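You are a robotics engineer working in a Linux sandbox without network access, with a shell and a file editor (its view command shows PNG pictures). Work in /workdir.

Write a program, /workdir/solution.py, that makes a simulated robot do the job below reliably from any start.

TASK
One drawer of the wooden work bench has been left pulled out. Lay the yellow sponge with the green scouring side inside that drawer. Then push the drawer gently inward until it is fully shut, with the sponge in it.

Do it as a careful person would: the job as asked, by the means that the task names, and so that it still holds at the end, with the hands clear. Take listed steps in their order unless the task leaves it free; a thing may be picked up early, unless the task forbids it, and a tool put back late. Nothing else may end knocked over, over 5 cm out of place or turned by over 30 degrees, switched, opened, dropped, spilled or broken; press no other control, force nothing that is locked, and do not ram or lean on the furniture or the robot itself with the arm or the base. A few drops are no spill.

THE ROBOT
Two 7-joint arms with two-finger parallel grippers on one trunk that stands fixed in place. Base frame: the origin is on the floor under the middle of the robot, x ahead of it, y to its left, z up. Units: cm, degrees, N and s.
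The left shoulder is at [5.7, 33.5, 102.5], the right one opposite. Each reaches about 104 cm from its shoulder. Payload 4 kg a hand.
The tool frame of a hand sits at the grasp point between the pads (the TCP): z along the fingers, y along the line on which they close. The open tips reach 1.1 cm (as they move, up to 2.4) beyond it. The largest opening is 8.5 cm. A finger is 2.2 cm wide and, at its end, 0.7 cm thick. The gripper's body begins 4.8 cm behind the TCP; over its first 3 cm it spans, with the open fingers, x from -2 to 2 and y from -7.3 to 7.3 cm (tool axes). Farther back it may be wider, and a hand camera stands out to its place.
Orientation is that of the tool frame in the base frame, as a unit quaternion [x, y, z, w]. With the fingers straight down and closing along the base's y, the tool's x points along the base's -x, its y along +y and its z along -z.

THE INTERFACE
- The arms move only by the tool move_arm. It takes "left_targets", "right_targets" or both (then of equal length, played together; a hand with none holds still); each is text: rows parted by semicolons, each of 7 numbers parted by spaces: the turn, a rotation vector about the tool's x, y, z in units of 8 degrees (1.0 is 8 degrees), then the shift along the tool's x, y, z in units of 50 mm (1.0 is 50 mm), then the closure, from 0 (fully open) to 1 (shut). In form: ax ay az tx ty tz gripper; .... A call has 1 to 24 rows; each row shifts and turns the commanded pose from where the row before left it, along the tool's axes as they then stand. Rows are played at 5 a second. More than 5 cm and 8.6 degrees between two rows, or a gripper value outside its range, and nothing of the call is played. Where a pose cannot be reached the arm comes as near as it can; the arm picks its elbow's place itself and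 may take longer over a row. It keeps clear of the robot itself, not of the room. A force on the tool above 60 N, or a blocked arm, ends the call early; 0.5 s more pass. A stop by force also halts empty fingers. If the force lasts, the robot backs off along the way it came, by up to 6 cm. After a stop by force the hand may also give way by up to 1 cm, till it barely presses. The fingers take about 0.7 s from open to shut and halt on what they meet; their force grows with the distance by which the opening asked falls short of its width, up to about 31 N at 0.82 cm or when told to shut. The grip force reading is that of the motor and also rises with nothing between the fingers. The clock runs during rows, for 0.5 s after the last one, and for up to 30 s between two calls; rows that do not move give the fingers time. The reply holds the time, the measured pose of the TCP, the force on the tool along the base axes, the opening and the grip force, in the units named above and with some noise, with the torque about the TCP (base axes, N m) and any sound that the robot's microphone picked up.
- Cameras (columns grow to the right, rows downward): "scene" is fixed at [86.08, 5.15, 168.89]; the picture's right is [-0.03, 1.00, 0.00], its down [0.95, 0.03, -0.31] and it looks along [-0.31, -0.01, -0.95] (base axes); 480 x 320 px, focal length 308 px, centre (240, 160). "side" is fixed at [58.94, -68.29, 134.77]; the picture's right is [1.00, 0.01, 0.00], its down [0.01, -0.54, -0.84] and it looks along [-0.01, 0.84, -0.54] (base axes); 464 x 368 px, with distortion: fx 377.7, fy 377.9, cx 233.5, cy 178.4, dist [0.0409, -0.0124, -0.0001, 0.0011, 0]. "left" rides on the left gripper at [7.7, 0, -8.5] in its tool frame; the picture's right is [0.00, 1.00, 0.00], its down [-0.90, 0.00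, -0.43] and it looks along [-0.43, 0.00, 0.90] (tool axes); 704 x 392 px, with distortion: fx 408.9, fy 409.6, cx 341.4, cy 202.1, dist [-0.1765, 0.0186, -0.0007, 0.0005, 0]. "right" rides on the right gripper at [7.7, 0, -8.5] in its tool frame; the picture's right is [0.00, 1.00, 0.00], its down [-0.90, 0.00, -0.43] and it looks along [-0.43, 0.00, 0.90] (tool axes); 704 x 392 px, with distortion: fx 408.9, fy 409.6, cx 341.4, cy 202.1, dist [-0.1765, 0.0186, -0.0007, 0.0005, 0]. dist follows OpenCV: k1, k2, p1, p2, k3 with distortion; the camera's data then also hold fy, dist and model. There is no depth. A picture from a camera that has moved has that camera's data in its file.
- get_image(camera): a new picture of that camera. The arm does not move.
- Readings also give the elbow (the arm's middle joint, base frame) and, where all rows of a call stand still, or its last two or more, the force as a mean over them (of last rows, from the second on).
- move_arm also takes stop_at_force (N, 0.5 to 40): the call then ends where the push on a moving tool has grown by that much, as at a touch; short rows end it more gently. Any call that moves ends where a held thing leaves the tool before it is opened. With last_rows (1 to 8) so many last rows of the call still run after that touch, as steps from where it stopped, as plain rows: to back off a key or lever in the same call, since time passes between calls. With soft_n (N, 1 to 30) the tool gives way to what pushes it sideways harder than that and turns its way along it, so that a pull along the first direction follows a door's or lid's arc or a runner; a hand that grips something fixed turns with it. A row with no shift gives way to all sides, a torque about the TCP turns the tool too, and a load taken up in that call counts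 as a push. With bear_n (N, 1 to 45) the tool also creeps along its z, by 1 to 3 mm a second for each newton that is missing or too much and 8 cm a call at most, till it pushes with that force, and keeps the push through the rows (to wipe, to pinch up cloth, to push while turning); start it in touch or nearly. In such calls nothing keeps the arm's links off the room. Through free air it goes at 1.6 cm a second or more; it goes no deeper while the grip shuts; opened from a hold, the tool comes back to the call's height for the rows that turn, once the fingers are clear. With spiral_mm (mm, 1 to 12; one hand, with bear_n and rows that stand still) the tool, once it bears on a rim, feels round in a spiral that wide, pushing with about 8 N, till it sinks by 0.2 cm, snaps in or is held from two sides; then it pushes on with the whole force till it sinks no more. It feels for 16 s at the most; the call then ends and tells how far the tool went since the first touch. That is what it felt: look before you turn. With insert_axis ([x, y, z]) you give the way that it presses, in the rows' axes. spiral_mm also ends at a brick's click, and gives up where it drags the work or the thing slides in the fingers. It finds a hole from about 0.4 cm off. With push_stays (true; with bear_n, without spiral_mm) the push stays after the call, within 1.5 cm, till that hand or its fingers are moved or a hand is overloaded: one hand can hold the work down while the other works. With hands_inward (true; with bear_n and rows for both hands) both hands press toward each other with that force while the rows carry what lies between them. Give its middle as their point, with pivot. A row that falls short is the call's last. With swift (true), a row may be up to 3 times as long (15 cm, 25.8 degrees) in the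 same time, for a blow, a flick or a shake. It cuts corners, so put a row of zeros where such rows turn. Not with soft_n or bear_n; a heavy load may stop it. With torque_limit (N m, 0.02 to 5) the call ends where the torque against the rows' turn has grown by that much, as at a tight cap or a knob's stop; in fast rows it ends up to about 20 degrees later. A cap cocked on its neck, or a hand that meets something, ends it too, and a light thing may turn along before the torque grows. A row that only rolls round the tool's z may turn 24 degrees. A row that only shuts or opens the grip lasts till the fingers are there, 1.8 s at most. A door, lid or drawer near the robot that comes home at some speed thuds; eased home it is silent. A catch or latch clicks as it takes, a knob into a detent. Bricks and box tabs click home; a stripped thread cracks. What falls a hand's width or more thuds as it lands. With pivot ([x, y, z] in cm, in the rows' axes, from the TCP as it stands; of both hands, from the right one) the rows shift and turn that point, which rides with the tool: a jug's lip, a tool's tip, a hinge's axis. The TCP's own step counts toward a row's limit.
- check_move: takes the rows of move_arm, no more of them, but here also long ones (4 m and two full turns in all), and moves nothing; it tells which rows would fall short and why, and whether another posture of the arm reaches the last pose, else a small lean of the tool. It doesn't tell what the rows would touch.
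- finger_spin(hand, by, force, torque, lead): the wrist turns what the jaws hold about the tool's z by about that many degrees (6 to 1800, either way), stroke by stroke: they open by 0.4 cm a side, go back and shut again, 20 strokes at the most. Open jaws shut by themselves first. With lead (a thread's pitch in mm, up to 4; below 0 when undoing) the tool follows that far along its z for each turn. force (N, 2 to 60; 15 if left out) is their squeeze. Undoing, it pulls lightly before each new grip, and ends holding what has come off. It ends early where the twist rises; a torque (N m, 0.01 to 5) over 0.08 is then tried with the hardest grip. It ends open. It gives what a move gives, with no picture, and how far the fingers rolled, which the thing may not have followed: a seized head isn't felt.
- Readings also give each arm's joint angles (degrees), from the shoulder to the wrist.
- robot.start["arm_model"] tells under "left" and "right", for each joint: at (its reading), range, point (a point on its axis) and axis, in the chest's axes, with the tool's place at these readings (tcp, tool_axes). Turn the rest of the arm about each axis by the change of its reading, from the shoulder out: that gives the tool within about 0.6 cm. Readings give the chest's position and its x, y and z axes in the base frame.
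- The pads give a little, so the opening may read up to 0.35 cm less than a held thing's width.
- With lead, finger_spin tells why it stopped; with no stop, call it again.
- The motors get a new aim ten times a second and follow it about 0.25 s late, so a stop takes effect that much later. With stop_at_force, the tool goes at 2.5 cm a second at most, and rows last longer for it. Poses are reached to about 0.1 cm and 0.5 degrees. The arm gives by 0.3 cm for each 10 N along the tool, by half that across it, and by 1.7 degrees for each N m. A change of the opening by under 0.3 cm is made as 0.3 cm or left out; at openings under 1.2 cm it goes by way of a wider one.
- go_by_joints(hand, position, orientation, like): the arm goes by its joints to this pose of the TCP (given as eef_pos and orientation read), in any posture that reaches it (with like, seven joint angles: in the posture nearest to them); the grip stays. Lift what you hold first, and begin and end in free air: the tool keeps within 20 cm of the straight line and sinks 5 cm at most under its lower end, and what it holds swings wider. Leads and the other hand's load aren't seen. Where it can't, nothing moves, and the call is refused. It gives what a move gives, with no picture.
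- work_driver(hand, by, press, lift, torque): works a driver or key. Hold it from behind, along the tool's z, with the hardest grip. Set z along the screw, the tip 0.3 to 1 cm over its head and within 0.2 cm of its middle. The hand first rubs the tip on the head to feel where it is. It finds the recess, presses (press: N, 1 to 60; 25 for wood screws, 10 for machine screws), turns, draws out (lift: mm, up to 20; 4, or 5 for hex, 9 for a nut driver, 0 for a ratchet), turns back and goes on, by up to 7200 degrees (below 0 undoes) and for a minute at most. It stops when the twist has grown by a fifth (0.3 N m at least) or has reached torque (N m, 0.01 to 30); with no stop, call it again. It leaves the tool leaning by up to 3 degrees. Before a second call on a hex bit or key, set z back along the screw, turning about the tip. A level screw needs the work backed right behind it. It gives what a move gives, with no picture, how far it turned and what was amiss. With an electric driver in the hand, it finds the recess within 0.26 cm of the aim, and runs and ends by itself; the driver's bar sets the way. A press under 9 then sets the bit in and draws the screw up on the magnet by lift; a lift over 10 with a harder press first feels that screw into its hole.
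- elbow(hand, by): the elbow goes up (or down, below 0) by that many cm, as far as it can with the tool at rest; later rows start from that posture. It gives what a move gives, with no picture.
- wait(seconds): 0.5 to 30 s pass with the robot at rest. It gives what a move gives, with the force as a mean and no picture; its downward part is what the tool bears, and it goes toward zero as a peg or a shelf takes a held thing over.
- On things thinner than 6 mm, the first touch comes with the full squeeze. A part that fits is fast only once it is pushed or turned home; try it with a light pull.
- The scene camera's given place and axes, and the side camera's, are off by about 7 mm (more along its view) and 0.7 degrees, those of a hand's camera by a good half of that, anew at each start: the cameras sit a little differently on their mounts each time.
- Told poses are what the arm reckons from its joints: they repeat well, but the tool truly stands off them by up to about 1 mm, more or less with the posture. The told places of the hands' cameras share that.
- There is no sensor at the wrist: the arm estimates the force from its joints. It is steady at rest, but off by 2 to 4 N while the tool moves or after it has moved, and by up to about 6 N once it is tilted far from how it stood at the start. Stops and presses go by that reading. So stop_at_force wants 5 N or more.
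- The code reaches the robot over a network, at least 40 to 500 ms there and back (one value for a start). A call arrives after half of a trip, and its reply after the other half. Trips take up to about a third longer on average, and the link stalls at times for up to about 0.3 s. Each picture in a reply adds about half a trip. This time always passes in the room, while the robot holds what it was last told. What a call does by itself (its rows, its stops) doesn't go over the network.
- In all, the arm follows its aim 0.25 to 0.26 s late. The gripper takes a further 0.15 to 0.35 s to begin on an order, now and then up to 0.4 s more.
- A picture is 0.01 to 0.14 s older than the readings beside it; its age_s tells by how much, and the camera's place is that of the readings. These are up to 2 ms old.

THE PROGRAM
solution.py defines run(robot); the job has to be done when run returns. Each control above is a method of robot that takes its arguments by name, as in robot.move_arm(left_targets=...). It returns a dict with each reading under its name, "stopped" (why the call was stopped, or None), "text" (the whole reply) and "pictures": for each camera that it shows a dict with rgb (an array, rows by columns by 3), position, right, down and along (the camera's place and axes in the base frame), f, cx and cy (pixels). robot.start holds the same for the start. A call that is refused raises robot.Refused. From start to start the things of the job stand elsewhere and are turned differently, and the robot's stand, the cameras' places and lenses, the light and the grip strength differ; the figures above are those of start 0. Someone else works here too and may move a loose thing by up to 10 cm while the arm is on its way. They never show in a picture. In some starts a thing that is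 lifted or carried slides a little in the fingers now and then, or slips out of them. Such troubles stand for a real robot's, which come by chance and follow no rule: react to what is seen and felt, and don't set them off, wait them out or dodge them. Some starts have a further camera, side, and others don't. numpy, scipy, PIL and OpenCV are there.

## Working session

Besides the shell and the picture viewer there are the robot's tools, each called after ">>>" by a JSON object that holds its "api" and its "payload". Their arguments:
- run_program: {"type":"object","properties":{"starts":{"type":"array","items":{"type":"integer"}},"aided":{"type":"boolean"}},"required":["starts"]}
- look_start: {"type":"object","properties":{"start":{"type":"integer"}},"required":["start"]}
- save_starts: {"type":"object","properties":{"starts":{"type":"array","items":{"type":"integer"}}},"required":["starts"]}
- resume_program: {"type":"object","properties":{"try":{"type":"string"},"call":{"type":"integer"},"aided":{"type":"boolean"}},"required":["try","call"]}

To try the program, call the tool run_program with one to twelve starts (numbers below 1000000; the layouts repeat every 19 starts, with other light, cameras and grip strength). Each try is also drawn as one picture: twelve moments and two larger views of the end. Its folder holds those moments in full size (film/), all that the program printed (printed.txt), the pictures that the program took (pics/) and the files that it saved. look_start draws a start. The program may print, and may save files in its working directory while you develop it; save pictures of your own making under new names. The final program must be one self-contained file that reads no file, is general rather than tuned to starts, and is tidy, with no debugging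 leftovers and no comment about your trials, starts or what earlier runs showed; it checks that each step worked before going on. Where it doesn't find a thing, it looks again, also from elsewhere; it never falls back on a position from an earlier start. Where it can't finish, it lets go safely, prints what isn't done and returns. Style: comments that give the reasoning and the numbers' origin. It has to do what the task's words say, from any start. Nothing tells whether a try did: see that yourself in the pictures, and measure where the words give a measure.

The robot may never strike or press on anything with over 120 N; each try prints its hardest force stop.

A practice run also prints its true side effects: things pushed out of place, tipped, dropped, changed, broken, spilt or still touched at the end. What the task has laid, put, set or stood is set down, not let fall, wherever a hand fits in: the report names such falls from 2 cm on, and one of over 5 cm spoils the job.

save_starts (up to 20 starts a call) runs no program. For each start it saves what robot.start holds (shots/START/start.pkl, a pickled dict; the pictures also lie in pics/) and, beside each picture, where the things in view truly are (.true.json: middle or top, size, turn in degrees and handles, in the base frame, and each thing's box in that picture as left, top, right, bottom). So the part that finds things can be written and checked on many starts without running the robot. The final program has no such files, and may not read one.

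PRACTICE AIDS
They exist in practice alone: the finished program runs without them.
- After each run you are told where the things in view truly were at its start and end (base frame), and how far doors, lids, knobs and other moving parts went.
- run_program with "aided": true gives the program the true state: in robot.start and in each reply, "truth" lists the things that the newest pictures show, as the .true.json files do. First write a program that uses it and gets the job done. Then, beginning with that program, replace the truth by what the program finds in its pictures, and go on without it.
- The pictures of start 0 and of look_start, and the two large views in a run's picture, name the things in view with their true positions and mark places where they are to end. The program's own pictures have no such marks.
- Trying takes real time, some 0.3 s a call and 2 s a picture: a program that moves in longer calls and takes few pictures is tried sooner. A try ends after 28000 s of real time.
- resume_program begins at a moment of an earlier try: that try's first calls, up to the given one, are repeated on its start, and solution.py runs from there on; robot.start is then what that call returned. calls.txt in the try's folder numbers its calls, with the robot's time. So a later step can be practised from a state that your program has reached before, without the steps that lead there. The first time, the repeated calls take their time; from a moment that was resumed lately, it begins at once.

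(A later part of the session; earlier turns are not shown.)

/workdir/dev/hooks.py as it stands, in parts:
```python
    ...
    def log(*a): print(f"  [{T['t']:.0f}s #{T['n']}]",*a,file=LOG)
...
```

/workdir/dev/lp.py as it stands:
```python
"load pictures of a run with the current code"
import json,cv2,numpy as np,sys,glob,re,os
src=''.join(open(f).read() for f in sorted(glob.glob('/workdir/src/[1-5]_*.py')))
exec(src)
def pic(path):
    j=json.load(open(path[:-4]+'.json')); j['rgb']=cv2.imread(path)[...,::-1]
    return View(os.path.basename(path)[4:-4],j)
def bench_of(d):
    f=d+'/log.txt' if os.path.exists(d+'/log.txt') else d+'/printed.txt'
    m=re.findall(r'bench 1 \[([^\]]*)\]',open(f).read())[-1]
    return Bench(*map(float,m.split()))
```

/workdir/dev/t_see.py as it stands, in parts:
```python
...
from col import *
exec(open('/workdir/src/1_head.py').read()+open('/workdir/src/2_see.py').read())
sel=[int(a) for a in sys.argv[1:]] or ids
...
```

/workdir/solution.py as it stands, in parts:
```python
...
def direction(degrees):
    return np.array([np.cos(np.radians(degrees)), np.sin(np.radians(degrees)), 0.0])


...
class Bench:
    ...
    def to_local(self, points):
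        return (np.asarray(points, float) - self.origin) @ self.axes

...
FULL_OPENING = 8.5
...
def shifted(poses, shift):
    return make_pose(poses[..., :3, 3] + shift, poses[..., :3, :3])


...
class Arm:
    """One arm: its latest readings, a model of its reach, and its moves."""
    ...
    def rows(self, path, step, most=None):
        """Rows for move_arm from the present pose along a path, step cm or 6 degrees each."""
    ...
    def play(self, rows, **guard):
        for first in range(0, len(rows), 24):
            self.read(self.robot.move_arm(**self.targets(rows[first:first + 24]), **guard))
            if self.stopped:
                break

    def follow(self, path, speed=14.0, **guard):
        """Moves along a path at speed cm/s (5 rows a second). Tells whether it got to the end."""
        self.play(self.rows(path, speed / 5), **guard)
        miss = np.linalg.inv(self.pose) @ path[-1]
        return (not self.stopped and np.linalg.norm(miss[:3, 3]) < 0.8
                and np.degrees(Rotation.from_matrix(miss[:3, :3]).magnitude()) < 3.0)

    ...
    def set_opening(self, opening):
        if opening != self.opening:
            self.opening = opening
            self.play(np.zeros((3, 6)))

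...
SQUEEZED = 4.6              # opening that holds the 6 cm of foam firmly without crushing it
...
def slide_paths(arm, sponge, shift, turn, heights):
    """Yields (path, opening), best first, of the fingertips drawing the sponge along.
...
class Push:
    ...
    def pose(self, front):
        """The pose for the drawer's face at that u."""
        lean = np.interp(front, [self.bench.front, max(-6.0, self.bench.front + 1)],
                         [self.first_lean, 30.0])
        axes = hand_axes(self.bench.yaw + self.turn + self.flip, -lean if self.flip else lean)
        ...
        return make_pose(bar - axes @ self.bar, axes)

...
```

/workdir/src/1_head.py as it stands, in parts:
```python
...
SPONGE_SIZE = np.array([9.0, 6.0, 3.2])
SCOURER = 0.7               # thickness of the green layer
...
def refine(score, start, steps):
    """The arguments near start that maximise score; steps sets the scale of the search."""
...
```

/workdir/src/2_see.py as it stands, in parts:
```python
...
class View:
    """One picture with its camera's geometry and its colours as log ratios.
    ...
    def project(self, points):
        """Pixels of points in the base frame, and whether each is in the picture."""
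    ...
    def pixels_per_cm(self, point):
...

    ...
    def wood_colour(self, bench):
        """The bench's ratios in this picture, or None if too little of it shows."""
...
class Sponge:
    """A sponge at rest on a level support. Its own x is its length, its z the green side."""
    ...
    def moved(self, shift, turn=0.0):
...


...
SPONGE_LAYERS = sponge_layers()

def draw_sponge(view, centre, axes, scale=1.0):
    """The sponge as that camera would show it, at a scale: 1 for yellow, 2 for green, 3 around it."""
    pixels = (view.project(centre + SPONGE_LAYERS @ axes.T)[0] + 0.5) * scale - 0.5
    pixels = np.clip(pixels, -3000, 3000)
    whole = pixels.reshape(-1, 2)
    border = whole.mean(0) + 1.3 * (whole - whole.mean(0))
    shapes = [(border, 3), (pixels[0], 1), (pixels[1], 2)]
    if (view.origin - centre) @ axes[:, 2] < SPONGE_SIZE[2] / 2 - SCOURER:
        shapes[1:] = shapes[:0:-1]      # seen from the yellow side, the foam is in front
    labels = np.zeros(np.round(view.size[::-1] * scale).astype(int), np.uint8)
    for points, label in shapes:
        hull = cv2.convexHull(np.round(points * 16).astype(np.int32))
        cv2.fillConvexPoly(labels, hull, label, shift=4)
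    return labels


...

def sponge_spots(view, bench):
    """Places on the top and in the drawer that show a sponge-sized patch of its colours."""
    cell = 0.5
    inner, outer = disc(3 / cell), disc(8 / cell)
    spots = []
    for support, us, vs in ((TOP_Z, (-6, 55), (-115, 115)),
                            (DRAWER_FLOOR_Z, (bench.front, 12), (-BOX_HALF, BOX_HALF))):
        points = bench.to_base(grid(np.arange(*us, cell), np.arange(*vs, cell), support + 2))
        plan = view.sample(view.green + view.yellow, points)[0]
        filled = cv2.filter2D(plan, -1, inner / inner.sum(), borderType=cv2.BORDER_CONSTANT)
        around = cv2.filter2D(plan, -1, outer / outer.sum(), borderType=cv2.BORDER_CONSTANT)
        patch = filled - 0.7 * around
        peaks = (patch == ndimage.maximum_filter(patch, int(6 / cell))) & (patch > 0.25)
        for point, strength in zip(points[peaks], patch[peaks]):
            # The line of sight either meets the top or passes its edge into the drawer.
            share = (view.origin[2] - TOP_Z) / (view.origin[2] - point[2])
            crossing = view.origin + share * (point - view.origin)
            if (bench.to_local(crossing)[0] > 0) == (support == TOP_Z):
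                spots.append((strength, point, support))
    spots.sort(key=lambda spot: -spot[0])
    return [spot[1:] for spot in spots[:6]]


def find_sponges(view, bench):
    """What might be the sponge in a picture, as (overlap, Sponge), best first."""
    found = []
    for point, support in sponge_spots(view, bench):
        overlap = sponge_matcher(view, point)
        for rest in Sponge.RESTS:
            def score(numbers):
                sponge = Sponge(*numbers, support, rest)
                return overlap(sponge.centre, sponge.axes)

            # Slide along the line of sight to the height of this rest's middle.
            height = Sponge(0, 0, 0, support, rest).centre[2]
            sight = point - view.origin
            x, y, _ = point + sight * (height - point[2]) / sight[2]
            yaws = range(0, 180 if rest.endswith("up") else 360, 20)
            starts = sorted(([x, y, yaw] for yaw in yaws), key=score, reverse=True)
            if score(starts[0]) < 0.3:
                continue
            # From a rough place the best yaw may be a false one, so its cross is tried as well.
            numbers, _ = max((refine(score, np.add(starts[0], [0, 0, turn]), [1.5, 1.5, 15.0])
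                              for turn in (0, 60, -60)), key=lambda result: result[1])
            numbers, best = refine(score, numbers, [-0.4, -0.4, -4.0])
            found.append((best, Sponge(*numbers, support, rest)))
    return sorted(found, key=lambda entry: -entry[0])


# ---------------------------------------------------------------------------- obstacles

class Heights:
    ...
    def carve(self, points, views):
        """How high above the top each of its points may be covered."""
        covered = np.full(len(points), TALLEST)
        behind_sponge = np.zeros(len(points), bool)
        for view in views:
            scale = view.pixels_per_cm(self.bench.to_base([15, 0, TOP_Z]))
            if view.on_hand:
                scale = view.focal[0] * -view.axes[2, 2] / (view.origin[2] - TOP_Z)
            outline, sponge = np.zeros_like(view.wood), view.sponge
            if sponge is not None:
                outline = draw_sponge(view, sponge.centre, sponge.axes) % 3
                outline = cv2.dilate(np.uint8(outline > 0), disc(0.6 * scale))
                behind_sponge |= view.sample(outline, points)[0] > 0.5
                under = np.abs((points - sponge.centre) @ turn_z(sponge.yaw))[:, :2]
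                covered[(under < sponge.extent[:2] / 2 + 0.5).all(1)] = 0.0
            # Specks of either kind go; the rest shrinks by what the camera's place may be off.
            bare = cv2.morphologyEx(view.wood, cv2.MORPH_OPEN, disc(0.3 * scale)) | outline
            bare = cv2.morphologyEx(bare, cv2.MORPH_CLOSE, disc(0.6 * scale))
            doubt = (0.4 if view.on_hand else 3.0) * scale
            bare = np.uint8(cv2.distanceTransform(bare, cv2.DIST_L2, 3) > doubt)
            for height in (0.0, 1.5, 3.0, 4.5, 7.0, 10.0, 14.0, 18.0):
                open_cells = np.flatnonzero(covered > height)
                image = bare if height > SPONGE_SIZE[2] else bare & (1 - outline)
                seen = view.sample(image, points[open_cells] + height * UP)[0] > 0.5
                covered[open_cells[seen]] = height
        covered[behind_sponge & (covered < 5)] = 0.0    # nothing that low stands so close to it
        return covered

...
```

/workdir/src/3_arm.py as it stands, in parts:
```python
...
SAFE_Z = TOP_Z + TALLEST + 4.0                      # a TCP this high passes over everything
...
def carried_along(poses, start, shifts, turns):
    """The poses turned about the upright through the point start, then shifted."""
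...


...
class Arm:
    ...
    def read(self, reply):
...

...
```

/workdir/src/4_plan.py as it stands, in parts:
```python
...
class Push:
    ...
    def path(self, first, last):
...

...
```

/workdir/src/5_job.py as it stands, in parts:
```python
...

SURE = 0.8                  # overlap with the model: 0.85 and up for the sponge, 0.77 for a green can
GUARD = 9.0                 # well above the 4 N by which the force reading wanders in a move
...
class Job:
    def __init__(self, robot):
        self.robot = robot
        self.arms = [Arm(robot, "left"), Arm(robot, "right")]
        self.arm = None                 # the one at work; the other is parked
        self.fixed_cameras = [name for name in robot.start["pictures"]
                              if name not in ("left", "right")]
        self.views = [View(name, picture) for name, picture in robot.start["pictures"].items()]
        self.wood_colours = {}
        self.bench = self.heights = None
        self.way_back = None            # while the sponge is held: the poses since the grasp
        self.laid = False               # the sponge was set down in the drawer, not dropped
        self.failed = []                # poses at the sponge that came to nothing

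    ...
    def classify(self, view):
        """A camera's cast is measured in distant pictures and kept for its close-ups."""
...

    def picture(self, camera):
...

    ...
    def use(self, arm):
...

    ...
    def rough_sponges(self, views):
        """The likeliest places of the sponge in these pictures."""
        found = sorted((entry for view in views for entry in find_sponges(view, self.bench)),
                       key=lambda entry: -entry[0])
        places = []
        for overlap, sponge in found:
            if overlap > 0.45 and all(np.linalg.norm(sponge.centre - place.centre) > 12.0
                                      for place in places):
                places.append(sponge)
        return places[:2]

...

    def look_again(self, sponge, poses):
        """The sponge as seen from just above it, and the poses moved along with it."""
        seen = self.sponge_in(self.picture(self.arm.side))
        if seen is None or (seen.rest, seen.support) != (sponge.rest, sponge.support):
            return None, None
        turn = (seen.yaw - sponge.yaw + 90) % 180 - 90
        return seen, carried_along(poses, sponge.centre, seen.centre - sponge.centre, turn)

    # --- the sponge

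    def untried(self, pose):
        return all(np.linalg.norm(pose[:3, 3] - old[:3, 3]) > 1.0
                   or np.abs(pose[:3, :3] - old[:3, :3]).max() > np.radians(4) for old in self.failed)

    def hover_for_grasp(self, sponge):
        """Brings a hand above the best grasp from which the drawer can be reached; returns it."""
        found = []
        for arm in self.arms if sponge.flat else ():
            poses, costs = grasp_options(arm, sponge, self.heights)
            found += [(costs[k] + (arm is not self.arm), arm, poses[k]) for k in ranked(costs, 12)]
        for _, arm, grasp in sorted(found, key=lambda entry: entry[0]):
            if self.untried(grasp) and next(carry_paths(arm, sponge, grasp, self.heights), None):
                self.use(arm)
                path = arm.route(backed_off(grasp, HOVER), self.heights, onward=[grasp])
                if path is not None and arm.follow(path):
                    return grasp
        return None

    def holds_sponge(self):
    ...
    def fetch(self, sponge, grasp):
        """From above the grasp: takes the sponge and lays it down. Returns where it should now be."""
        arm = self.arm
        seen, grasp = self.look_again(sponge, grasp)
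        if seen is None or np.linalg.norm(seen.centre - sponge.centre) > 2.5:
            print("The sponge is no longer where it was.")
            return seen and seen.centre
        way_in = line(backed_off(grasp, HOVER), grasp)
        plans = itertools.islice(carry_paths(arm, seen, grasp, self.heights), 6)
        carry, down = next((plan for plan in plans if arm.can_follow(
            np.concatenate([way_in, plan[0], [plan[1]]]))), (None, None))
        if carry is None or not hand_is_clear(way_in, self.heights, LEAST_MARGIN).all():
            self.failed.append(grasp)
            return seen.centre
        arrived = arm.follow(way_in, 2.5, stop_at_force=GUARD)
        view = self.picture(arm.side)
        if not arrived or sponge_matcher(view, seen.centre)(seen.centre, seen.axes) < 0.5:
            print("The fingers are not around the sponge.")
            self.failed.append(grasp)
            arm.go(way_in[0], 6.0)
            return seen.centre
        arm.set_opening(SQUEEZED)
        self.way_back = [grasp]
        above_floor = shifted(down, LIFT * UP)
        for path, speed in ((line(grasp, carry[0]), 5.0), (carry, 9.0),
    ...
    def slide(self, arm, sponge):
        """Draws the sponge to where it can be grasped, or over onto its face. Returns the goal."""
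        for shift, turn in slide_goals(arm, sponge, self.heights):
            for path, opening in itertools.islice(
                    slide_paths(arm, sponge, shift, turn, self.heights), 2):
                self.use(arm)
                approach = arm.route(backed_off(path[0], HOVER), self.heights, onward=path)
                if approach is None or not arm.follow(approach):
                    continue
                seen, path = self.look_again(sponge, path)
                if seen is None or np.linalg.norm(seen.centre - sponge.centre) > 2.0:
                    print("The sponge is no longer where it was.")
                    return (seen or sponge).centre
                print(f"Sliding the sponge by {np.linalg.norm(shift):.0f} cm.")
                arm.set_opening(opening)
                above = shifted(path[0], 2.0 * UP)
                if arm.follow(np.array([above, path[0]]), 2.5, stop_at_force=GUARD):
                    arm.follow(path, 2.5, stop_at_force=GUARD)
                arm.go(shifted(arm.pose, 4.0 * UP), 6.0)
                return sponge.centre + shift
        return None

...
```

```bash
cd /workdir && python3 - <<'E'
import glob,re,numpy as np
for d in sorted(glob.glob('runs/013*')+glob.glob('runs/035*')+glob.glob('runs/041*')):
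    out=[]; p=None
    for l in open(d+'/log.txt'):
        m=re.search(r'\] [lr] (\[[^\]]*\]).* w ([\d.]+) ([\d.]+)',l)
        if m: p=np.array(eval(m[1])); w=m[2]; f=m[3]
        m=re.search(r'holds (\w+) (\[.*\])',l)
        if m: e=np.array(eval(m[2]))-p; out.append(f"{np.hypot(*e[:2]):.1f}/{e[2]:.1f}")
    print(d[5:],*out)
E
grep -A12 "grasp right" runs/041_start2001/log.txt | cut -c1-170
```

```text
013_start10 0.4/-1.3 0.4/-1.3 0.5/-1.4 0.4/-1.3
013_start11 0.5/-2.0 0.5/-1.9 0.4/-1.9 0.5/-1.6
013_start16 0.1/-1.8 0.2/-1.8 0.1/-1.9 0.2/-1.6
013_start17 0.4/-1.8 0.4/-1.7 0.4/-1.7 0.4/-1.5
013_start18 0.2/-1.5 0.2/-1.5 0.2/-1.5 0.1/-1.3
013_start2 0.5/-2.4 0.4/-2.4 0.3/-2.4 0.4/-2.0
013_start3 0.6/-2.0 0.6/-2.1 0.6/-2.1 0.6/-1.7
013_start6 0.1/-1.6 0.1/-1.7 0.1/-1.6 0.1/-1.3
013_start9 0.6/-1.8 0.7/-1.7 0.6/-1.7 0.7/-1.4
035_start101 0.1/-1.6 0.1/-1.6 0.1/-1.6 0.1/-1.5
035_start102 0.5/-1.4 0.5/-1.5 0.5/-1.5 0.4/-1.3
035_start103 0.2/-2.2 0.1/-2.2 0.1/-2.3 0.1/-1.8
035_start104 0.5/-2.1 0.4/-2.1 0.4/-2.1 0.4/-1.8
035_start105 0.2/-1.5 0.2/-1.4 0.2/-1.5 0.2/-1.1
035_start9 0.4/-2.0 0.3/-2.0 0.4/-2.0 0.3/-1.6
041_start1000 0.3/-1.4 0.4/-1.4 0.3/-1.4 0.3/-1.1
041_start10009 0.6/-1.7 0.5/-1.7 0.5/-1.7 0.5/-1.4
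041_start11010 0.4/-1.9 0.6/-2.0 0.6/-1.9 0.6/-1.6
041_start12011 0.3/-2.2 0.2/-2.2 0.2/-2.1 0.2/-1.6
041_start2001 0.4/-1.7 0.5/-1.8 0.4/-1.7 0.5/-1.5
041_start3002 0.7/-2.0 0.7/-2.0 0.7/-2.1 0.7/-1.7
041_start4003 1.0/-1.8 1.1/-1.7 1.1/-1.7 1.2/-1.5
041_start5004
041_start6005 0.3/-2.2 0.4/-2.1 0.4/-2.2 0.4/-1.7
041_start7006 1.0/-1.8 1.0/-1.9 0.9/-1.8 1.0/-1.4
041_start8007 0.2/-2.1 0.2/-2.1 0.2/-2.1 0.2/-1.7
041_start9008 0.3/-1.9 0.2/-1.9 0.2/-1.7 0.2/-1.5
```

```bash
cd /workdir && python3 - <<'E'
p='src/2_see.py'; s=open(p).read()
a=s.index('def draw_sponge('); b=s.index('def sponge_spots(')
s=s[:a]+'''def draw_sponge(view, sponge, scale=1.0):
    """The sponge as that camera would show it: 1 for yellow, 2 for green, 3 around it."""
    pixels = view.project(sponge.centre + SPONGE_LAYERS @ sponge.axes.T)[0]
    pixels = np.clip((pixels + 0.5) * scale - 0.5, -3000, 3000)
    whole = pixels.reshape(-1, 2)
    border = whole.mean(0) + 1.3 * (whole - whole.mean(0))
    shapes = [(border, 3), (pixels[0], 1), (pixels[1], 2)]
    if (view.origin - sponge.centre) @ sponge.axes[:, 2] < SPONGE_SIZE[2] / 2 - SCOURER:
        shapes[1:] = shapes[:0:-1]      # seen from the yellow side, the foam is in front
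    labels = np.zeros(np.round(view.size[::-1] * scale).astype(int), np.uint8)
    for points, label in shapes:
        hull = cv2.convexHull(np.round(points * 16).astype(np.int32))
        cv2.fillConvexPoly(labels, hull, label, shift=4)
    return labels


def sponge_matcher(view, near):
    """A function that gives the overlap, 0 to 1, of a sponge near that point with the picture."""
    scale = min(1.0, 12.0 / view.pixels_per_cm(near))       # 12 px a cm are plenty
    size = tuple(np.round(view.size * scale).astype(int))
    green, yellow = (cv2.resize(image, size, interpolation=cv2.INTER_AREA)
                     for image in (view.green, view.yellow))

    def overlap(sponge):
        if view.project(sponge.centre + SPONGE_LAYERS @ sponge.axes.T)[1].mean() < 0.4:
            return 0.0
        labels = draw_sponge(view, sponge, scale)
        x, y, width, height = cv2.boundingRect(labels)
        box = np.s_[y:y + height, x:x + width]
        labels = labels[box].ravel()
        greens, yellows = (np.bincount(labels, image[box].ravel(), 4) for image in (green, yellow))
        area = np.bincount(labels, minlength=4)
        return (yellows[1] + greens[2]) / (area[1] + area[2] + greens[3] + yellows[3] + 1)

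    return overlap


def fit_sponge(view, guess):
    """The best fit near a guess, as (overlap, Sponge)."""
    overlap = sponge_matcher(view, guess.centre)

    def score(change):
        return overlap(guess.moved(change[:2], change[2]))

    # From a rough place the best yaw may be a false one, so turned starts are tried as well.
    change, _ = max((refine(score, [0, 0, turn], [1.5, 1.5, 15.0]) for turn in (0, 60, -60)),
                    key=lambda result: result[1])
    change, best = refine(score, change, [-0.4, -0.4, -4.0])
    return best, guess.moved(change[:2], change[2])


def shows_foam(view, sponge):
    """Seen at 25 degrees or more the foam makes 11 % of the outline; a green can has none."""
    labels = draw_sponge(view, sponge) % 3
    return view.yellow[labels == 1].sum() > 0.06 * np.count_nonzero(labels)


'''+s[b:]
a=s.index('def find_sponges('); b=s.index('# ---------------------------------------------------------------------------- obstacles')
s=s[:a]+'''def find_sponges(view, bench):
    """What might be the sponge in a picture, as (score, Sponge), best first."""
    found = []
    for point, support in sponge_spots(view, bench):
        overlap = sponge_matcher(view, point)
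        for rest in Sponge.RESTS:
            # Slide along the line of sight to the height of this rest's middle.
            height = Sponge(0, 0, 0, support, rest).centre[2]
            sight = point - view.origin
            x, y, _ = point + sight * (height - point[2]) / sight[2]
            yaws = range(0, 180 if rest.endswith("up") else 360, 20)
            guess = max((Sponge(x, y, yaw, support, rest) for yaw in yaws), key=overlap)
            if overlap(guess) > 0.3:
                score, sponge = fit_sponge(view, guess)
                found.append((score * (1.0 if shows_foam(view, sponge) else 0.6), sponge))
    return sorted(found, key=lambda entry: -entry[0])


'''+s[b:]
s=s.replace("draw_sponge(view, sponge.centre, sponge.axes) % 3","draw_sponge(view, sponge) % 3")
open(p,'w').write(s)

p='src/5_job.py'; s=open(p).read()
s=s.replace("SURE = 0.8                  # overlap with the model: 0.85 and up for the sponge, 0.77 for a green can","SURE = 0.75                 # the sponge overlaps its model by 0.85 and more")
s=s.replace("return places[:2]","return places[:3]")
a=s.index('    def look_again('); b=s.index('    # --- the sponge')
s=s[:a]+'''    def look_again(self, sponge, poses):
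        """The sponge as seen from just above it and the poses moved along; None if it has gone."""
        overlap, seen = fit_sponge(self.picture(self.arm.side), sponge)
        shift, turn = seen.centre - sponge.centre, (seen.yaw - sponge.yaw + 90) % 180 - 90
        if overlap < SURE or np.linalg.norm(shift) > 2.0 or abs(turn) > 20.0:
            print("The sponge is no longer where it was.")
            return None, None
        return seen, carried_along(poses, sponge.centre, shift, turn)

'''+s[b:]
s=s.replace('''        seen, grasp = self.look_again(sponge, grasp)
        if seen is None or np.linalg.norm(seen.centre - sponge.centre) > 2.5:
            print("The sponge is no longer where it was.")
            return seen and seen.centre
''','''        seen, grasp = self.look_again(sponge, grasp)
        if seen is None:
            return sponge.centre
''')
s=s.replace('''                if seen is None or np.linalg.norm(seen.centre - sponge.centre) > 2.0:
                    print("The sponge is no longer where it was.")
                    return (seen or sponge).centre
''','''                if seen is None:
                    return sponge.centre
''')
s=s.replace("sponge_matcher(view, seen.centre)(seen.centre, seen.axes)","sponge_matcher(view, seen.centre)(seen)")
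open(p,'w').write(s)
E
cat dev/t_see.py | head -40
```

```text
import sys,time,re; sys.path.insert(0,'/workdir/dev')
from col import *
exec(open('/workdir/src/1_head.py').read()+open('/workdir/src/2_see.py').read())
sel=[int(a) for a in sys.argv[1:]] or ids
for i in sel:
    o,B,d=frame(i); s=load(i); t0=time.time()
    V={c:View(c,p) for c,p in s['pictures'].items()}
    g=guess_benches([v for c,v in V.items() if c!='side'])
    b,q=max((fit_bench(x,list(V.values())) for x in g[:3]),key=lambda e:e[1])
    T=np.array([*(o+B@[-17,0,0])[:2],np.degrees(np.arctan2(B[1,0],B[0,0])),-23])
    out=f'{i:3d} g {np.round(g[0].numbers-T,0)} fit {np.round(b.numbers-T,1)} {q:.2f} {time.time()-t0:.1f}s'
    for c in('scene','side'):
        v=V[c]; w=v.wood_colour(b); v.classify(v.WOOD if w is None else w); f=find_sponges(v,b)
        sp=d['sponge']; tr=[e for e in f if np.linalg.norm(e[1].centre-sp['centre'])<5]; fa=[e for e in f if np.linalg.norm(e[1].centre-sp['centre'])>=5]
        out+=f' | {c} '+(f'{tr[0][0]:.2f} {tr[0][1].rest[:6]} d{np.linalg.norm(tr[0][1].centre-sp["centre"]):.1f} y{(tr[0][1].yaw-sponge_yaw(sp)+90)%180-90:.0f}' if tr else 'NONE')+(f' F{fa[0][0]:.2f}' if fa else '')
    bad=np.abs(b.numbers-T).max()>1.6 or 'NONE' in out or re.search(r'(scene|side) 0\.[0-7]',out)
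    if bad or len(sel)<10: print(out,f'{time.time()-t0:.1f}s',flush=True)
```

```bash
cd /workdir && cat > dev/t_find.py <<'E'
import sys; sys.path.insert(0,'/workdir/dev')
from lp import *
for d in sys.argv[1:]:
    b=bench_of(d); col={}; out=[]
    for f in sorted(glob.glob(d+'/pics/*.png'))[:16]:
        v=pic(f)
        if v.origin[2]<SAFE_Z: continue
        c=v.wood_colour(b)
        if c is not None: col[v.camera]=c
        v.classify(col.get(v.camera,View.WOOD))
        F=find_sponges(v,b)
        if not F: continue
        o=[e for e in F if np.linalg.norm(e[1].centre-F[0][1].centre)>6]
        out.append(f"{v.camera[:2]} {F[0][0]:.2f}{'' if F[0][1].rest=='green up' else '!'}"+(f"/{o[0][0]:.2f}" if o else ''))
    print(d[5:],*out,sep=' | ',flush=True)
E
(python3 dev/t_find.py runs/041_* > /tmp/a.txt &  python3 dev/t_find.py runs/013_* runs/035_start10[2-5] > /tmp/b.txt; wait); cat /tmp/a.txt /tmp/b.txt
```

```text
041_start1000 | ri 0.96 | sc 0.92 | si 0.91/0.53 | ri 0.94 | sc 0.92 | si 0.53!/0.37 | ri 0.91/0.43 | ri 0.92 | ri 0.20
041_start10009 | sc 0.89 | si 0.93/0.47 | ri 0.53! | sc 0.90 | si 0.93/0.47 | ri 0.94/0.32 | ri 0.96/0.52 | ri 0.96/0.55
041_start11010 | sc 0.91 | si 0.94 | sc 0.54 | si 0.93 | le 0.95/0.46 | ri 0.94/0.51 | le 0.95/0.43 | le 0.93/0.53
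041_start12011 | ri 0.48 | sc 0.91/0.55 | si 0.93 | le 0.64! | sc 0.87 | si 0.93 | le 0.91/0.38 | le 0.90
041_start2001 | le 0.76 | ri 0.62! | sc 0.92 | si 0.93/0.21 | le 0.60! | sc 0.92 | si 0.93/0.58 | le 0.94 | le 0.92
041_start3002 | sc 0.55 | si 0.92/0.63 | sc 0.55 | si 0.91/0.62 | ri 0.92/0.41 | ri 0.94/0.45 | le 0.96/0.44 | ri 0.92/0.50
041_start4003 | ri 0.94 | sc 0.91/0.50 | si 0.95 | le 0.58! | sc 0.92/0.46 | si 0.95 | le 0.92/0.40 | le 0.92
041_start5004 | ri 0.92/0.34 | sc 0.87/0.46 | si 0.93/0.41 | sc 0.89/0.59 | si 0.92/0.41 | ri 0.87/0.49 | ri 0.88/0.35 | ri 0.89/0.47 | ri 0.88/0.49 | si 0.93/0.41 | ri 0.88/0.51
041_start6005 | le 0.50! | sc 0.53 | si 0.95/0.39 | sc 0.53 | si 0.95/0.39 | le 0.96/0.43 | le 0.92
041_start7006 | sc 0.85/0.50 | si 0.92/0.44 | sc 0.84/0.51 | si 0.92/0.43 | ri 0.90/0.53 | ri 0.94/0.48 | le 0.91/0.46
041_start8007 | sc 0.55 | si 0.94 | ri 0.66 | sc 0.55 | si 0.94 | ri 0.92/0.21 | ri 0.91
041_start9008 | ri 0.40 | sc 0.91 | si 0.93/0.36 | le 0.64! | sc 0.91 | si 0.92/0.37 | le 0.97/0.50 | le 0.93
013_start10 | le 0.81 | ri 0.92 | sc 0.86/0.50 | si 0.93 | sc 0.90/0.53 | si 0.93 | ri 0.92/0.46 | ri 0.90
013_start11 | le 0.92 | ri 0.95 | sc 0.53 | si 0.92 | ri 0.62 | sc 0.53 | si 0.92 | ri 0.93/0.46 | ri 0.93
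013_start16 | le 0.82 | ri 0.94 | sc 0.92/0.42 | si 0.96 | le 0.96 | sc 0.42!/0.32 | si 0.96 | le 0.95 | le 0.93
013_start17 | le 0.74 | sc 0.91 | si 0.92/0.39 | sc 0.55 | si 0.92/0.40 | le 0.93/0.40 | le 0.91
013_start18 | sc 0.53 | si 0.94 | sc 0.53 | si 0.94 | le 0.93/0.45 | le 0.91
013_start2 | ri 0.85 | sc 0.55 | si 0.94/0.45 | le 0.73! | sc 0.92 | si 0.94/0.40 | le 0.95/0.47 | le 0.92
013_start3 | le 0.90 | ri 0.39 | sc 0.91/0.43 | si 0.89/0.70 | le 0.79! | sc 0.92/0.42 | si 0.95/0.70 | le 0.91/0.46 | le 0.90
013_start6 | ri 0.51! | sc 0.53/0.52 | si 0.92 | le 0.96 | sc 0.54/0.53 | si 0.92 | le 0.95 | le 0.93
013_start9 | ri 0.93 | sc 0.93 | si 0.92 | sc 0.92 | si 0.92 | le 0.91/0.49 | ri 0.92/0.53 | le 0.93/0.49 | le 0.92/0.55
035_start102 | ri 0.95/0.36 | sc 0.88/0.46 | si 0.93/0.44 | sc 0.89/0.55 | si 0.93/0.44 | ri 0.95/0.28 | ri 0.95/0.34 | ri 0.95/0.46 | ri 0.95/0.45
035_start103 | ri 0.64! | sc 0.92 | si 0.95/0.39 | sc 0.93 | si 0.95/0.55 | ri 0.96/0.30 | ri 0.93
035_start104 | ri 0.95 | sc 0.53 | si 0.92 | sc 0.54 | si 0.93 | le 0.92/0.46 | ri 0.94/0.52 | le 0.94/0.42 | le 0.92/0.52
035_start105 | le 0.95 | ri 0.94 | sc 0.91 | si 0.94 | sc 0.92 | si 0.94 | ri 0.96/0.45 | ri 0.95
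```

```bash
cd /workdir && python3 - <<'E'
p='src/5_job.py'; s=open(p).read()
s=s.replace("self.failed = []                # poses at the sponge that came to nothing","self.tried = []                 # poses at the sponge; one that comes up again did not work")
s=s.replace('''        return all(np.linalg.norm(pose[:3, 3] - old[:3, 3]) > 1.0
                   or np.abs(pose[:3, :3] - old[:3, :3]).max() > np.radians(4) for old in self.failed)
''','''        return not any(np.linalg.norm(pose[:3, 3] - old[:3, 3]) < 1.0
                       and np.abs(pose[:3, :3] - old[:3, :3]).max() < np.radians(4)
                       for old in self.tried)
''')
s=s.replace('''                if path is not None and arm.follow(path):
                    return grasp
''','''                if path is not None and arm.follow(path):
                    self.tried.append(grasp)
                    return grasp
''')
import re
s=re.sub(r' +self\.failed\.append\(grasp\)\n','',s)
s=s.replace('''                    slide_paths(arm, sponge, shift, turn, self.heights), 2):
                self.use(arm)
''','''                    slide_paths(arm, sponge, shift, turn, self.heights), 2):
                if not self.untried(path[0]):
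                    continue
                self.use(arm)
''')
s=s.replace('''                seen, path = self.look_again(sponge, path)
''','''                self.tried.append(path[0])
                seen, path = self.look_again(sponge, path)
''')
open(p,'w').write(s)
E
grep -n "failed" src/*.py
cat > dev/inject.py <<'E'

# ======== injected troubles
_run2=run
def run(robot):
    rng=np.random.default_rng(int(robot.start['pictures']['scene']['rgb'].sum())%100000+SEED)
    mode=MODES[rng.integers(len(MODES))]; S={'done':False,'job':None,'seg':0}
    ji=Job.__init__
    def j2(s,r): ji(s,r); S['job']=s
    Job.__init__=j2
    fo=Arm.follow
    def f2(s,path,speed=14.0,**g):
        job=S['job']
        if mode[0]=='drop' and job.way_back and not S['done']:
            seg=S['seg']; S['seg']+=1
            if seg==mode[1]:
                S['done']=True
                k=int(len(path)*rng.uniform(*mode[2:]))
                if seg==1 and mode[2]<0:
                    u=job.bench.to_local(path[:,:3,3])[:,0]; k=int(np.argmin(np.abs(u-rng.uniform(-2.5,2))))
                k=int(np.clip(k,1,len(path)-1))
                fo(s,path[:k],speed); print('  INJECT drop',mode,job.bench.to_local(s.position).round(1))
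                s.set_opening(FULL_OPENING); path=path[k:]; s.play(s.rows(path[:4],speed/5)); s.set_opening(SQUEEZED)
                path=path[min(4,len(path)-1):]
        return fo(s,path,speed,**g)
    Arm.follow=f2
    fs=Job.find_sponge
    def fs2(s,e):
        sp=fs(s,e)
        if mode[0]=='wrong' and not S['done']:
            S['done']=True; sh=rng.uniform(3,9)*direction(rng.uniform(90,270)); print('  INJECT wrong place',sh.round(1)); return sp.moved(sh,rng.uniform(-20,20))
        return sp
    Job.find_sponge=fs2
    la=Job.look_again
    def la2(s,sp,poses):
        seen,p=la(s,sp,poses)
        if mode[0]=='late' and seen is not None and not S['done']:
            S['done']=True; sh=rng.uniform(2,5)*direction(rng.uniform(90,270)); print('  INJECT late move',sh.round(1)); return seen.moved(sh),shifted(p,sh)
        return seen,p
    Job.look_again=la2
    _run2(robot)
E
cat > build.sh <<'E'
#!/bin/sh
cd /workdir; cat src/[1-5]_*.py > solution.py
[ "$1" = dev ] && cat dev/hooks.py >> solution.py
[ -n "$2" ] && { echo "$2" >> solution.py; cat dev/inject.py >> solution.py; }
python3 -c "import ast;ast.parse(open('/workdir/solution.py').read())"
E
./build.sh dev "SEED=0; MODES=[('drop',0,0.7,1),('drop',1,0.1,0.5),('drop',1,-1,0),('drop',1,-1,0),('drop',1,0.8,1),('drop',2,0.1,0.6),('wrong',),('late',)]"
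```

```text
(no output)
```

>>> {"api": "run_program", "payload": {"starts": [5004,201,202,203,204,205,206,207,208,209,210,211], "aided": true}}

```text
start 5004: the program ran to its end; ended at 159 s after 72 calls; force stops 0; side effects: none; picture: runs/042_start5004/film.png
truly, at the start (base frame, cm): sponge middle [65.4, -54.3, 79.6]; inside of the left bench drawer top [48.8, -26.1, 65.7], turned -45.0 degrees; left bench drawer middle [49.8, -27.1, 67.2], slid to 25.0 (shut 0.0, open 32.0); gas can with the fir tree middle [63.0, -68.1, 87.5], turned -137.0 degrees; valve cap middle [72.9, -59.6, 97.0], turned -140.0 degrees; gas can with the chequered stripes middle [72.9, -59.6, 87.5], turned -140.0 degrees; valve cap middle [73.6, -77.3, 97.0], turned -102.0 degrees; valve cap middle [81.9, -49.2, 97.0], turned -149.0 degrees
truly, at the end (base frame, cm): sponge middle [66.3, -47.1, 67.3]; left bench drawer middle [67.5, -44.8, 67.2], slid to 0.0 (shut 0.0, open 32.0)
truly, parts that move: left bench drawer slides from 0 (shut) to 320 (open) mm: 250 at the start, -0 to 250 on the way, 0 at the end
The drawer stands 25.5 cm out.
Sliding the sponge by 8 cm.
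  INJECT drop ('drop', 1, 0.8, 1) [-6.5 -2.2 83.7]
The sponge is not in the fingers.
The sponge lies in the drawer.
The drawer is shut.

start 201: the program ran to its end; ended at 128 s after 56 calls; force stops 0; side effects: none; picture: runs/042_start201/film.png
truly, at the start (base frame, cm): sponge middle [71.9, -7.0, 79.6]; inside of the left bench drawer top [58.0, 11.0, 65.7], turned 0.0 degrees; left bench drawer middle [59.4, 11.0, 67.2], slid to 25.0 (shut 0.0, open 32.0)
truly, at the end (base frame, cm): sponge middle [78.2, 11.7, 67.3]; left bench drawer middle [84.4, 11.0, 67.2], slid to -0.0 (shut 0.0, open 32.0)
truly, parts that move: left bench drawer slides from 0 (shut) to 320 (open) mm: 250 at the start, -0 to 250 on the way, -0 at the end
The drawer stands 25.0 cm out.
  INJECT wrong place [-3.  -2.7  0. ]
The sponge is no longer where it was.
The sponge lies in the drawer.
  HEARD at 112s heard: thud
The drawer is shut.

start 202: the program ran to its end; ended at 138 s after 76 calls; force stops 0; side effects: none; picture: runs/042_start202/film.png
truly, at the start (base frame, cm): sponge middle [68.1, -14.4, 79.6]; inside of the left bench drawer top [58.0, 16.0, 65.7], turned 0.0 degrees; left bench drawer middle [59.4, 16.0, 67.2], slid to 25.0 (shut 0.0, open 32.0)
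truly, at the end (base frame, cm): sponge middle [79.3, 13.8, 67.3]; left bench drawer middle [84.4, 16.0, 67.2], slid to -0.0 (shut 0.0, open 32.0)
truly, parts that move: left bench drawer slides from 0 (shut) to 320 (open) mm: 250 at the start, -0 to 250 on the way, -0 at the end; kitchen scale tare button slides from 0 (shut) to 2 (open) mm: -0 at the start, -0 to -0 on the way, -0 at the end; right bench drawer slides from 0 (shut) to 320 (open) mm: 0 at the start, 0 to 0 on the way, 0 at the end
The drawer stands 25.4 cm out.
  INJECT drop ('drop', 1, -1, 0) [  0.9 -10.1  83.6]
The sponge is not in the fingers.
The sponge lies in the drawer.
The drawer is shut.

start 203: the program ran to its end; ended at 150 s after 73 calls; force stops 0; side effects: none; picture: runs/042_start203/film.png
truly, at the start (base frame, cm): sponge middle [80.5, 4.0, 79.6]; inside of the left bench drawer top [63.0, 16.0, 65.7], turned 0.0 degrees; left bench drawer middle [64.4, 16.0, 67.2], slid to 25.0 (shut 0.0, open 32.0)
truly, at the end (base frame, cm): sponge middle [83.9, 16.2, 67.3]; left bench drawer middle [89.4, 16.0, 67.2], slid to -0.0 (shut 0.0, open 32.0)
truly, parts that move: left bench drawer slides from 0 (shut) to 320 (open) mm: 250 at the start, -0 to 250 on the way, -0 at the end
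The drawer stands 24.7 cm out.
  INJECT drop ('drop', 1, 0.1, 0.5) [ 2.  -8.8 83.8]
The sponge is not in the fingers.
The sponge lies in the drawer.
The drawer is shut.

start 204: the program ran to its end; ended at 127 s after 61 calls; force stops 0; side effects: sponge was dropped, not set down; picture: runs/042_start204/film.png
truly, at the start (base frame, cm): sponge middle [82.3, -7.3, 79.6]; inside of the left bench drawer top [53.0, 11.0, 65.7], turned 0.0 degrees; left bench drawer middle [54.4, 11.0, 67.2], slid to 25.0 (shut 0.0, open 32.0); valve cap middle [92.7, 19.2, 97.0], turned -104.0 degrees
truly, at the end (base frame, cm): sponge middle [71.1, -1.4, 67.3]; left bench drawer middle [79.4, 11.0, 67.2], slid to 0.0 (shut 0.0, open 32.0)
truly, parts that move: left bench drawer slides from 0 (shut) to 320 (open) mm: 250 at the start, -0 to 250 on the way, 0 at the end; kitchen scale tare button slides from 0 (shut) to 2 (open) mm: -0 at the start, -0 to -0 on the way, -0 at the end
The drawer stands 24.5 cm out.
  INJECT drop ('drop', 1, 0.8, 1) [-4.9 -5.1 84.2]
  HEARD at 66s heard: thud
The sponge is not in the fingers.
The sponge lies in the drawer.
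The drawer is shut.

start 205: the program ran to its end; ended at 179 s after 127 calls; force stops 0; side effects: none; picture: runs/042_start205/film.png
truly, at the start (base frame, cm): sponge middle [88.4, -28.2, 79.6]; inside of the left bench drawer top [63.0, 16.0, 65.7], turned 0.0 degrees; left bench drawer middle [64.4, 16.0, 67.2], slid to 25.0 (shut 0.0, open 32.0)
truly, at the end (base frame, cm): sponge middle [84.0, 8.0, 67.3]; left bench drawer middle [89.4, 16.0, 67.2], slid to 0.0 (shut 0.0, open 32.0)
truly, parts that move: left bench drawer slides from 0 (shut) to 320 (open) mm: 250 at the start, -0 to 250 on the way, 0 at the end; kitchen scale tare button slides from 0 (shut) to 2 (open) mm: -0 at the start, -0 to -0 on the way, -0 at the end; right bench drawer slides from 0 (shut) to 320 (open) mm: 0 at the start, 0 to 0 on the way, 0 at the end
The drawer stands 25.0 cm out.
  INJECT drop ('drop', 1, -1, 0) [ 0.2 -7.9 83.9]
The sponge is not in the fingers.
The sponge lies in the drawer.
The drawer is shut.

start 206: the program ran to its end; ended at 122 s after 70 calls; force stops 0; side effects: none; picture: runs/042_start206/film.png
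truly, at the start (base frame, cm): sponge middle [69.8, 13.8, 79.6]; inside of the left bench drawer top [58.0, 11.0, 65.7], turned 0.0 degrees; left bench drawer middle [59.4, 11.0, 67.2], slid to 25.0 (shut 0.0, open 32.0)
truly, at the end (base frame, cm): sponge middle [79.3, 11.6, 67.3]; left bench drawer middle [84.4, 11.0, 67.2], slid to -0.0 (shut 0.0, open 32.0)
truly, parts that move: left bench drawer slides from 0 (shut) to 320 (open) mm: 250 at the start, -0 to 250 on the way, -0 at the end
The drawer stands 25.2 cm out.
  INJECT drop ('drop', 1, -1, 0) [ 2.8  1.8 83.7]
The sponge is not in the fingers.
The sponge lies in the drawer.
  HEARD at 109s heard: thud
The drawer is shut.

start 207: the program ran to its end; ended at 191 s after 84 calls; force stops 0; side effects: none; picture: runs/042_start207/film.png
truly, at the start (base frame, cm): sponge middle [76.6, 17.4, 79.6]; inside of the left bench drawer top [53.0, 21.0, 65.7], turned 0.0 degrees; left bench drawer middle [54.4, 21.0, 67.2], slid to 25.0 (shut 0.0, open 32.0)
truly, at the end (base frame, cm): sponge middle [74.1, 21.6, 67.3]; left bench drawer middle [79.4, 21.0, 67.2], slid to -0.0 (shut 0.0, open 32.0)
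truly, parts that move: left bench drawer slides from 0 (shut) to 320 (open) mm: 250 at the start, -0 to 250 on the way, -0 at the end
The drawer stands 25.3 cm out.
  INJECT drop ('drop', 1, 0.1, 0.5) [ 9.9 -0.9 83.9]
The sponge is not in the fingers.
The sponge lies in the drawer.
  HEARD at 174s heard: thud
The drawer is shut.

start 208: the program ran to its end; ended at 132 s after 59 calls; force stops 0; side effects: none; picture: runs/042_start208/film.png
truly, at the start (base frame, cm): sponge middle [77.7, 27.9, 79.6]; inside of the left bench drawer top [58.0, 16.0, 65.7], turned 0.0 degrees; left bench drawer middle [59.4, 16.0, 67.2], slid to 25.0 (shut 0.0, open 32.0)
truly, at the end (base frame, cm): sponge middle [78.8, 16.4, 67.3]; left bench drawer middle [84.4, 16.0, 67.2], slid to -0.0 (shut 0.0, open 32.0)
truly, parts that move: left bench drawer slides from 0 (shut) to 320 (open) mm: 250 at the start, -0 to 250 on the way, -0 at the end
The drawer stands 24.7 cm out.
  INJECT late move [-0.4 -3.1  0. ]
The fingers are not around the sponge.
The sponge lies in the drawer.
The drawer is shut.

start 209: the program ran to its end; ended at 205 s after 96 calls; force stops 0; side effects: none; picture: runs/042_start209/film.png
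truly, at the start (base frame, cm): sponge middle [89.8, -5.6, 79.6]; inside of the left bench drawer top [63.0, 1.0, 65.7], turned 0.0 degrees; left bench drawer middle [64.4, 1.0, 67.2], slid to 25.0 (shut 0.0, open 32.0)
truly, at the end (base frame, cm): sponge middle [86.0, 0.2, 67.3]; left bench drawer middle [89.4, 1.0, 67.2], slid to -0.0 (shut 0.0, open 32.0)
truly, parts that move: left bench drawer slides from 0 (shut) to 320 (open) mm: 250 at the start, -0 to 250 on the way, -0 at the end; kitchen scale tare button slides from 0 (shut) to 2 (open) mm: -0 at the start, -0 to -0 on the way, -0 at the end
The drawer stands 25.3 cm out.
Sliding the sponge by 16 cm.
  INJECT drop ('drop', 1, 0.1, 0.5) [ 5.9  5.8 84.2]
The sponge is not in the fingers.
The sponge lies in the drawer.
  HEARD at 192s heard: thud
The drawer is shut.

start 210: the program ran to its end; ended at 128 s after 66 calls; force stops 0; side effects: none; picture: runs/042_start210/film.png
truly, at the start (base frame, cm): sponge middle [80.0, 19.0, 79.6]; inside of the left bench drawer top [53.0, 21.0, 65.7], turned 0.0 degrees; left bench drawer middle [54.4, 21.0, 67.2], slid to 25.0 (shut 0.0, open 32.0)
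truly, at the end (base frame, cm): sponge middle [75.2, 22.6, 67.3]; left bench drawer middle [79.4, 21.0, 67.2], slid to 0.0 (shut 0.0, open 32.0)
truly, parts that move: left bench drawer slides from 0 (shut) to 320 (open) mm: 250 at the start, -0 to 250 on the way, 0 at the end
The drawer stands 25.3 cm out.
  INJECT drop ('drop', 2, 0.1, 0.6) [-8.9  0.1 81.9]
  HEARD at 54s heard: thud
The sponge lies in the drawer.
The drawer is shut.

start 211: the program ran to its end; ended at 159 s after 71 calls; force stops 0; side effects: none; picture: runs/042_start211/film.png
truly, at the start (base frame, cm): sponge middle [75.7, 6.6, 79.6]; inside of the left bench drawer top [58.0, 11.0, 65.7], turned 0.0 degrees; left bench drawer middle [59.4, 11.0, 67.2], slid to 25.0 (shut 0.0, open 32.0)
truly, at the end (base frame, cm): sponge middle [77.4, 10.5, 67.3]; left bench drawer middle [84.4, 11.0, 67.2], slid to -0.0 (shut 0.0, open 32.0)
truly, parts that move: left bench drawer slides from 0 (shut) to 320 (open) mm: 250 at the start, -0 to 250 on the way, -0 at the end
The drawer stands 24.7 cm out.
  INJECT drop ('drop', 1, 0.1, 0.5) [11.  -3.3 84.1]
The sponge is not in the fingers.
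The sponge lies in the drawer.
  HEARD at 144s heard: thud
The drawer is shut.
```

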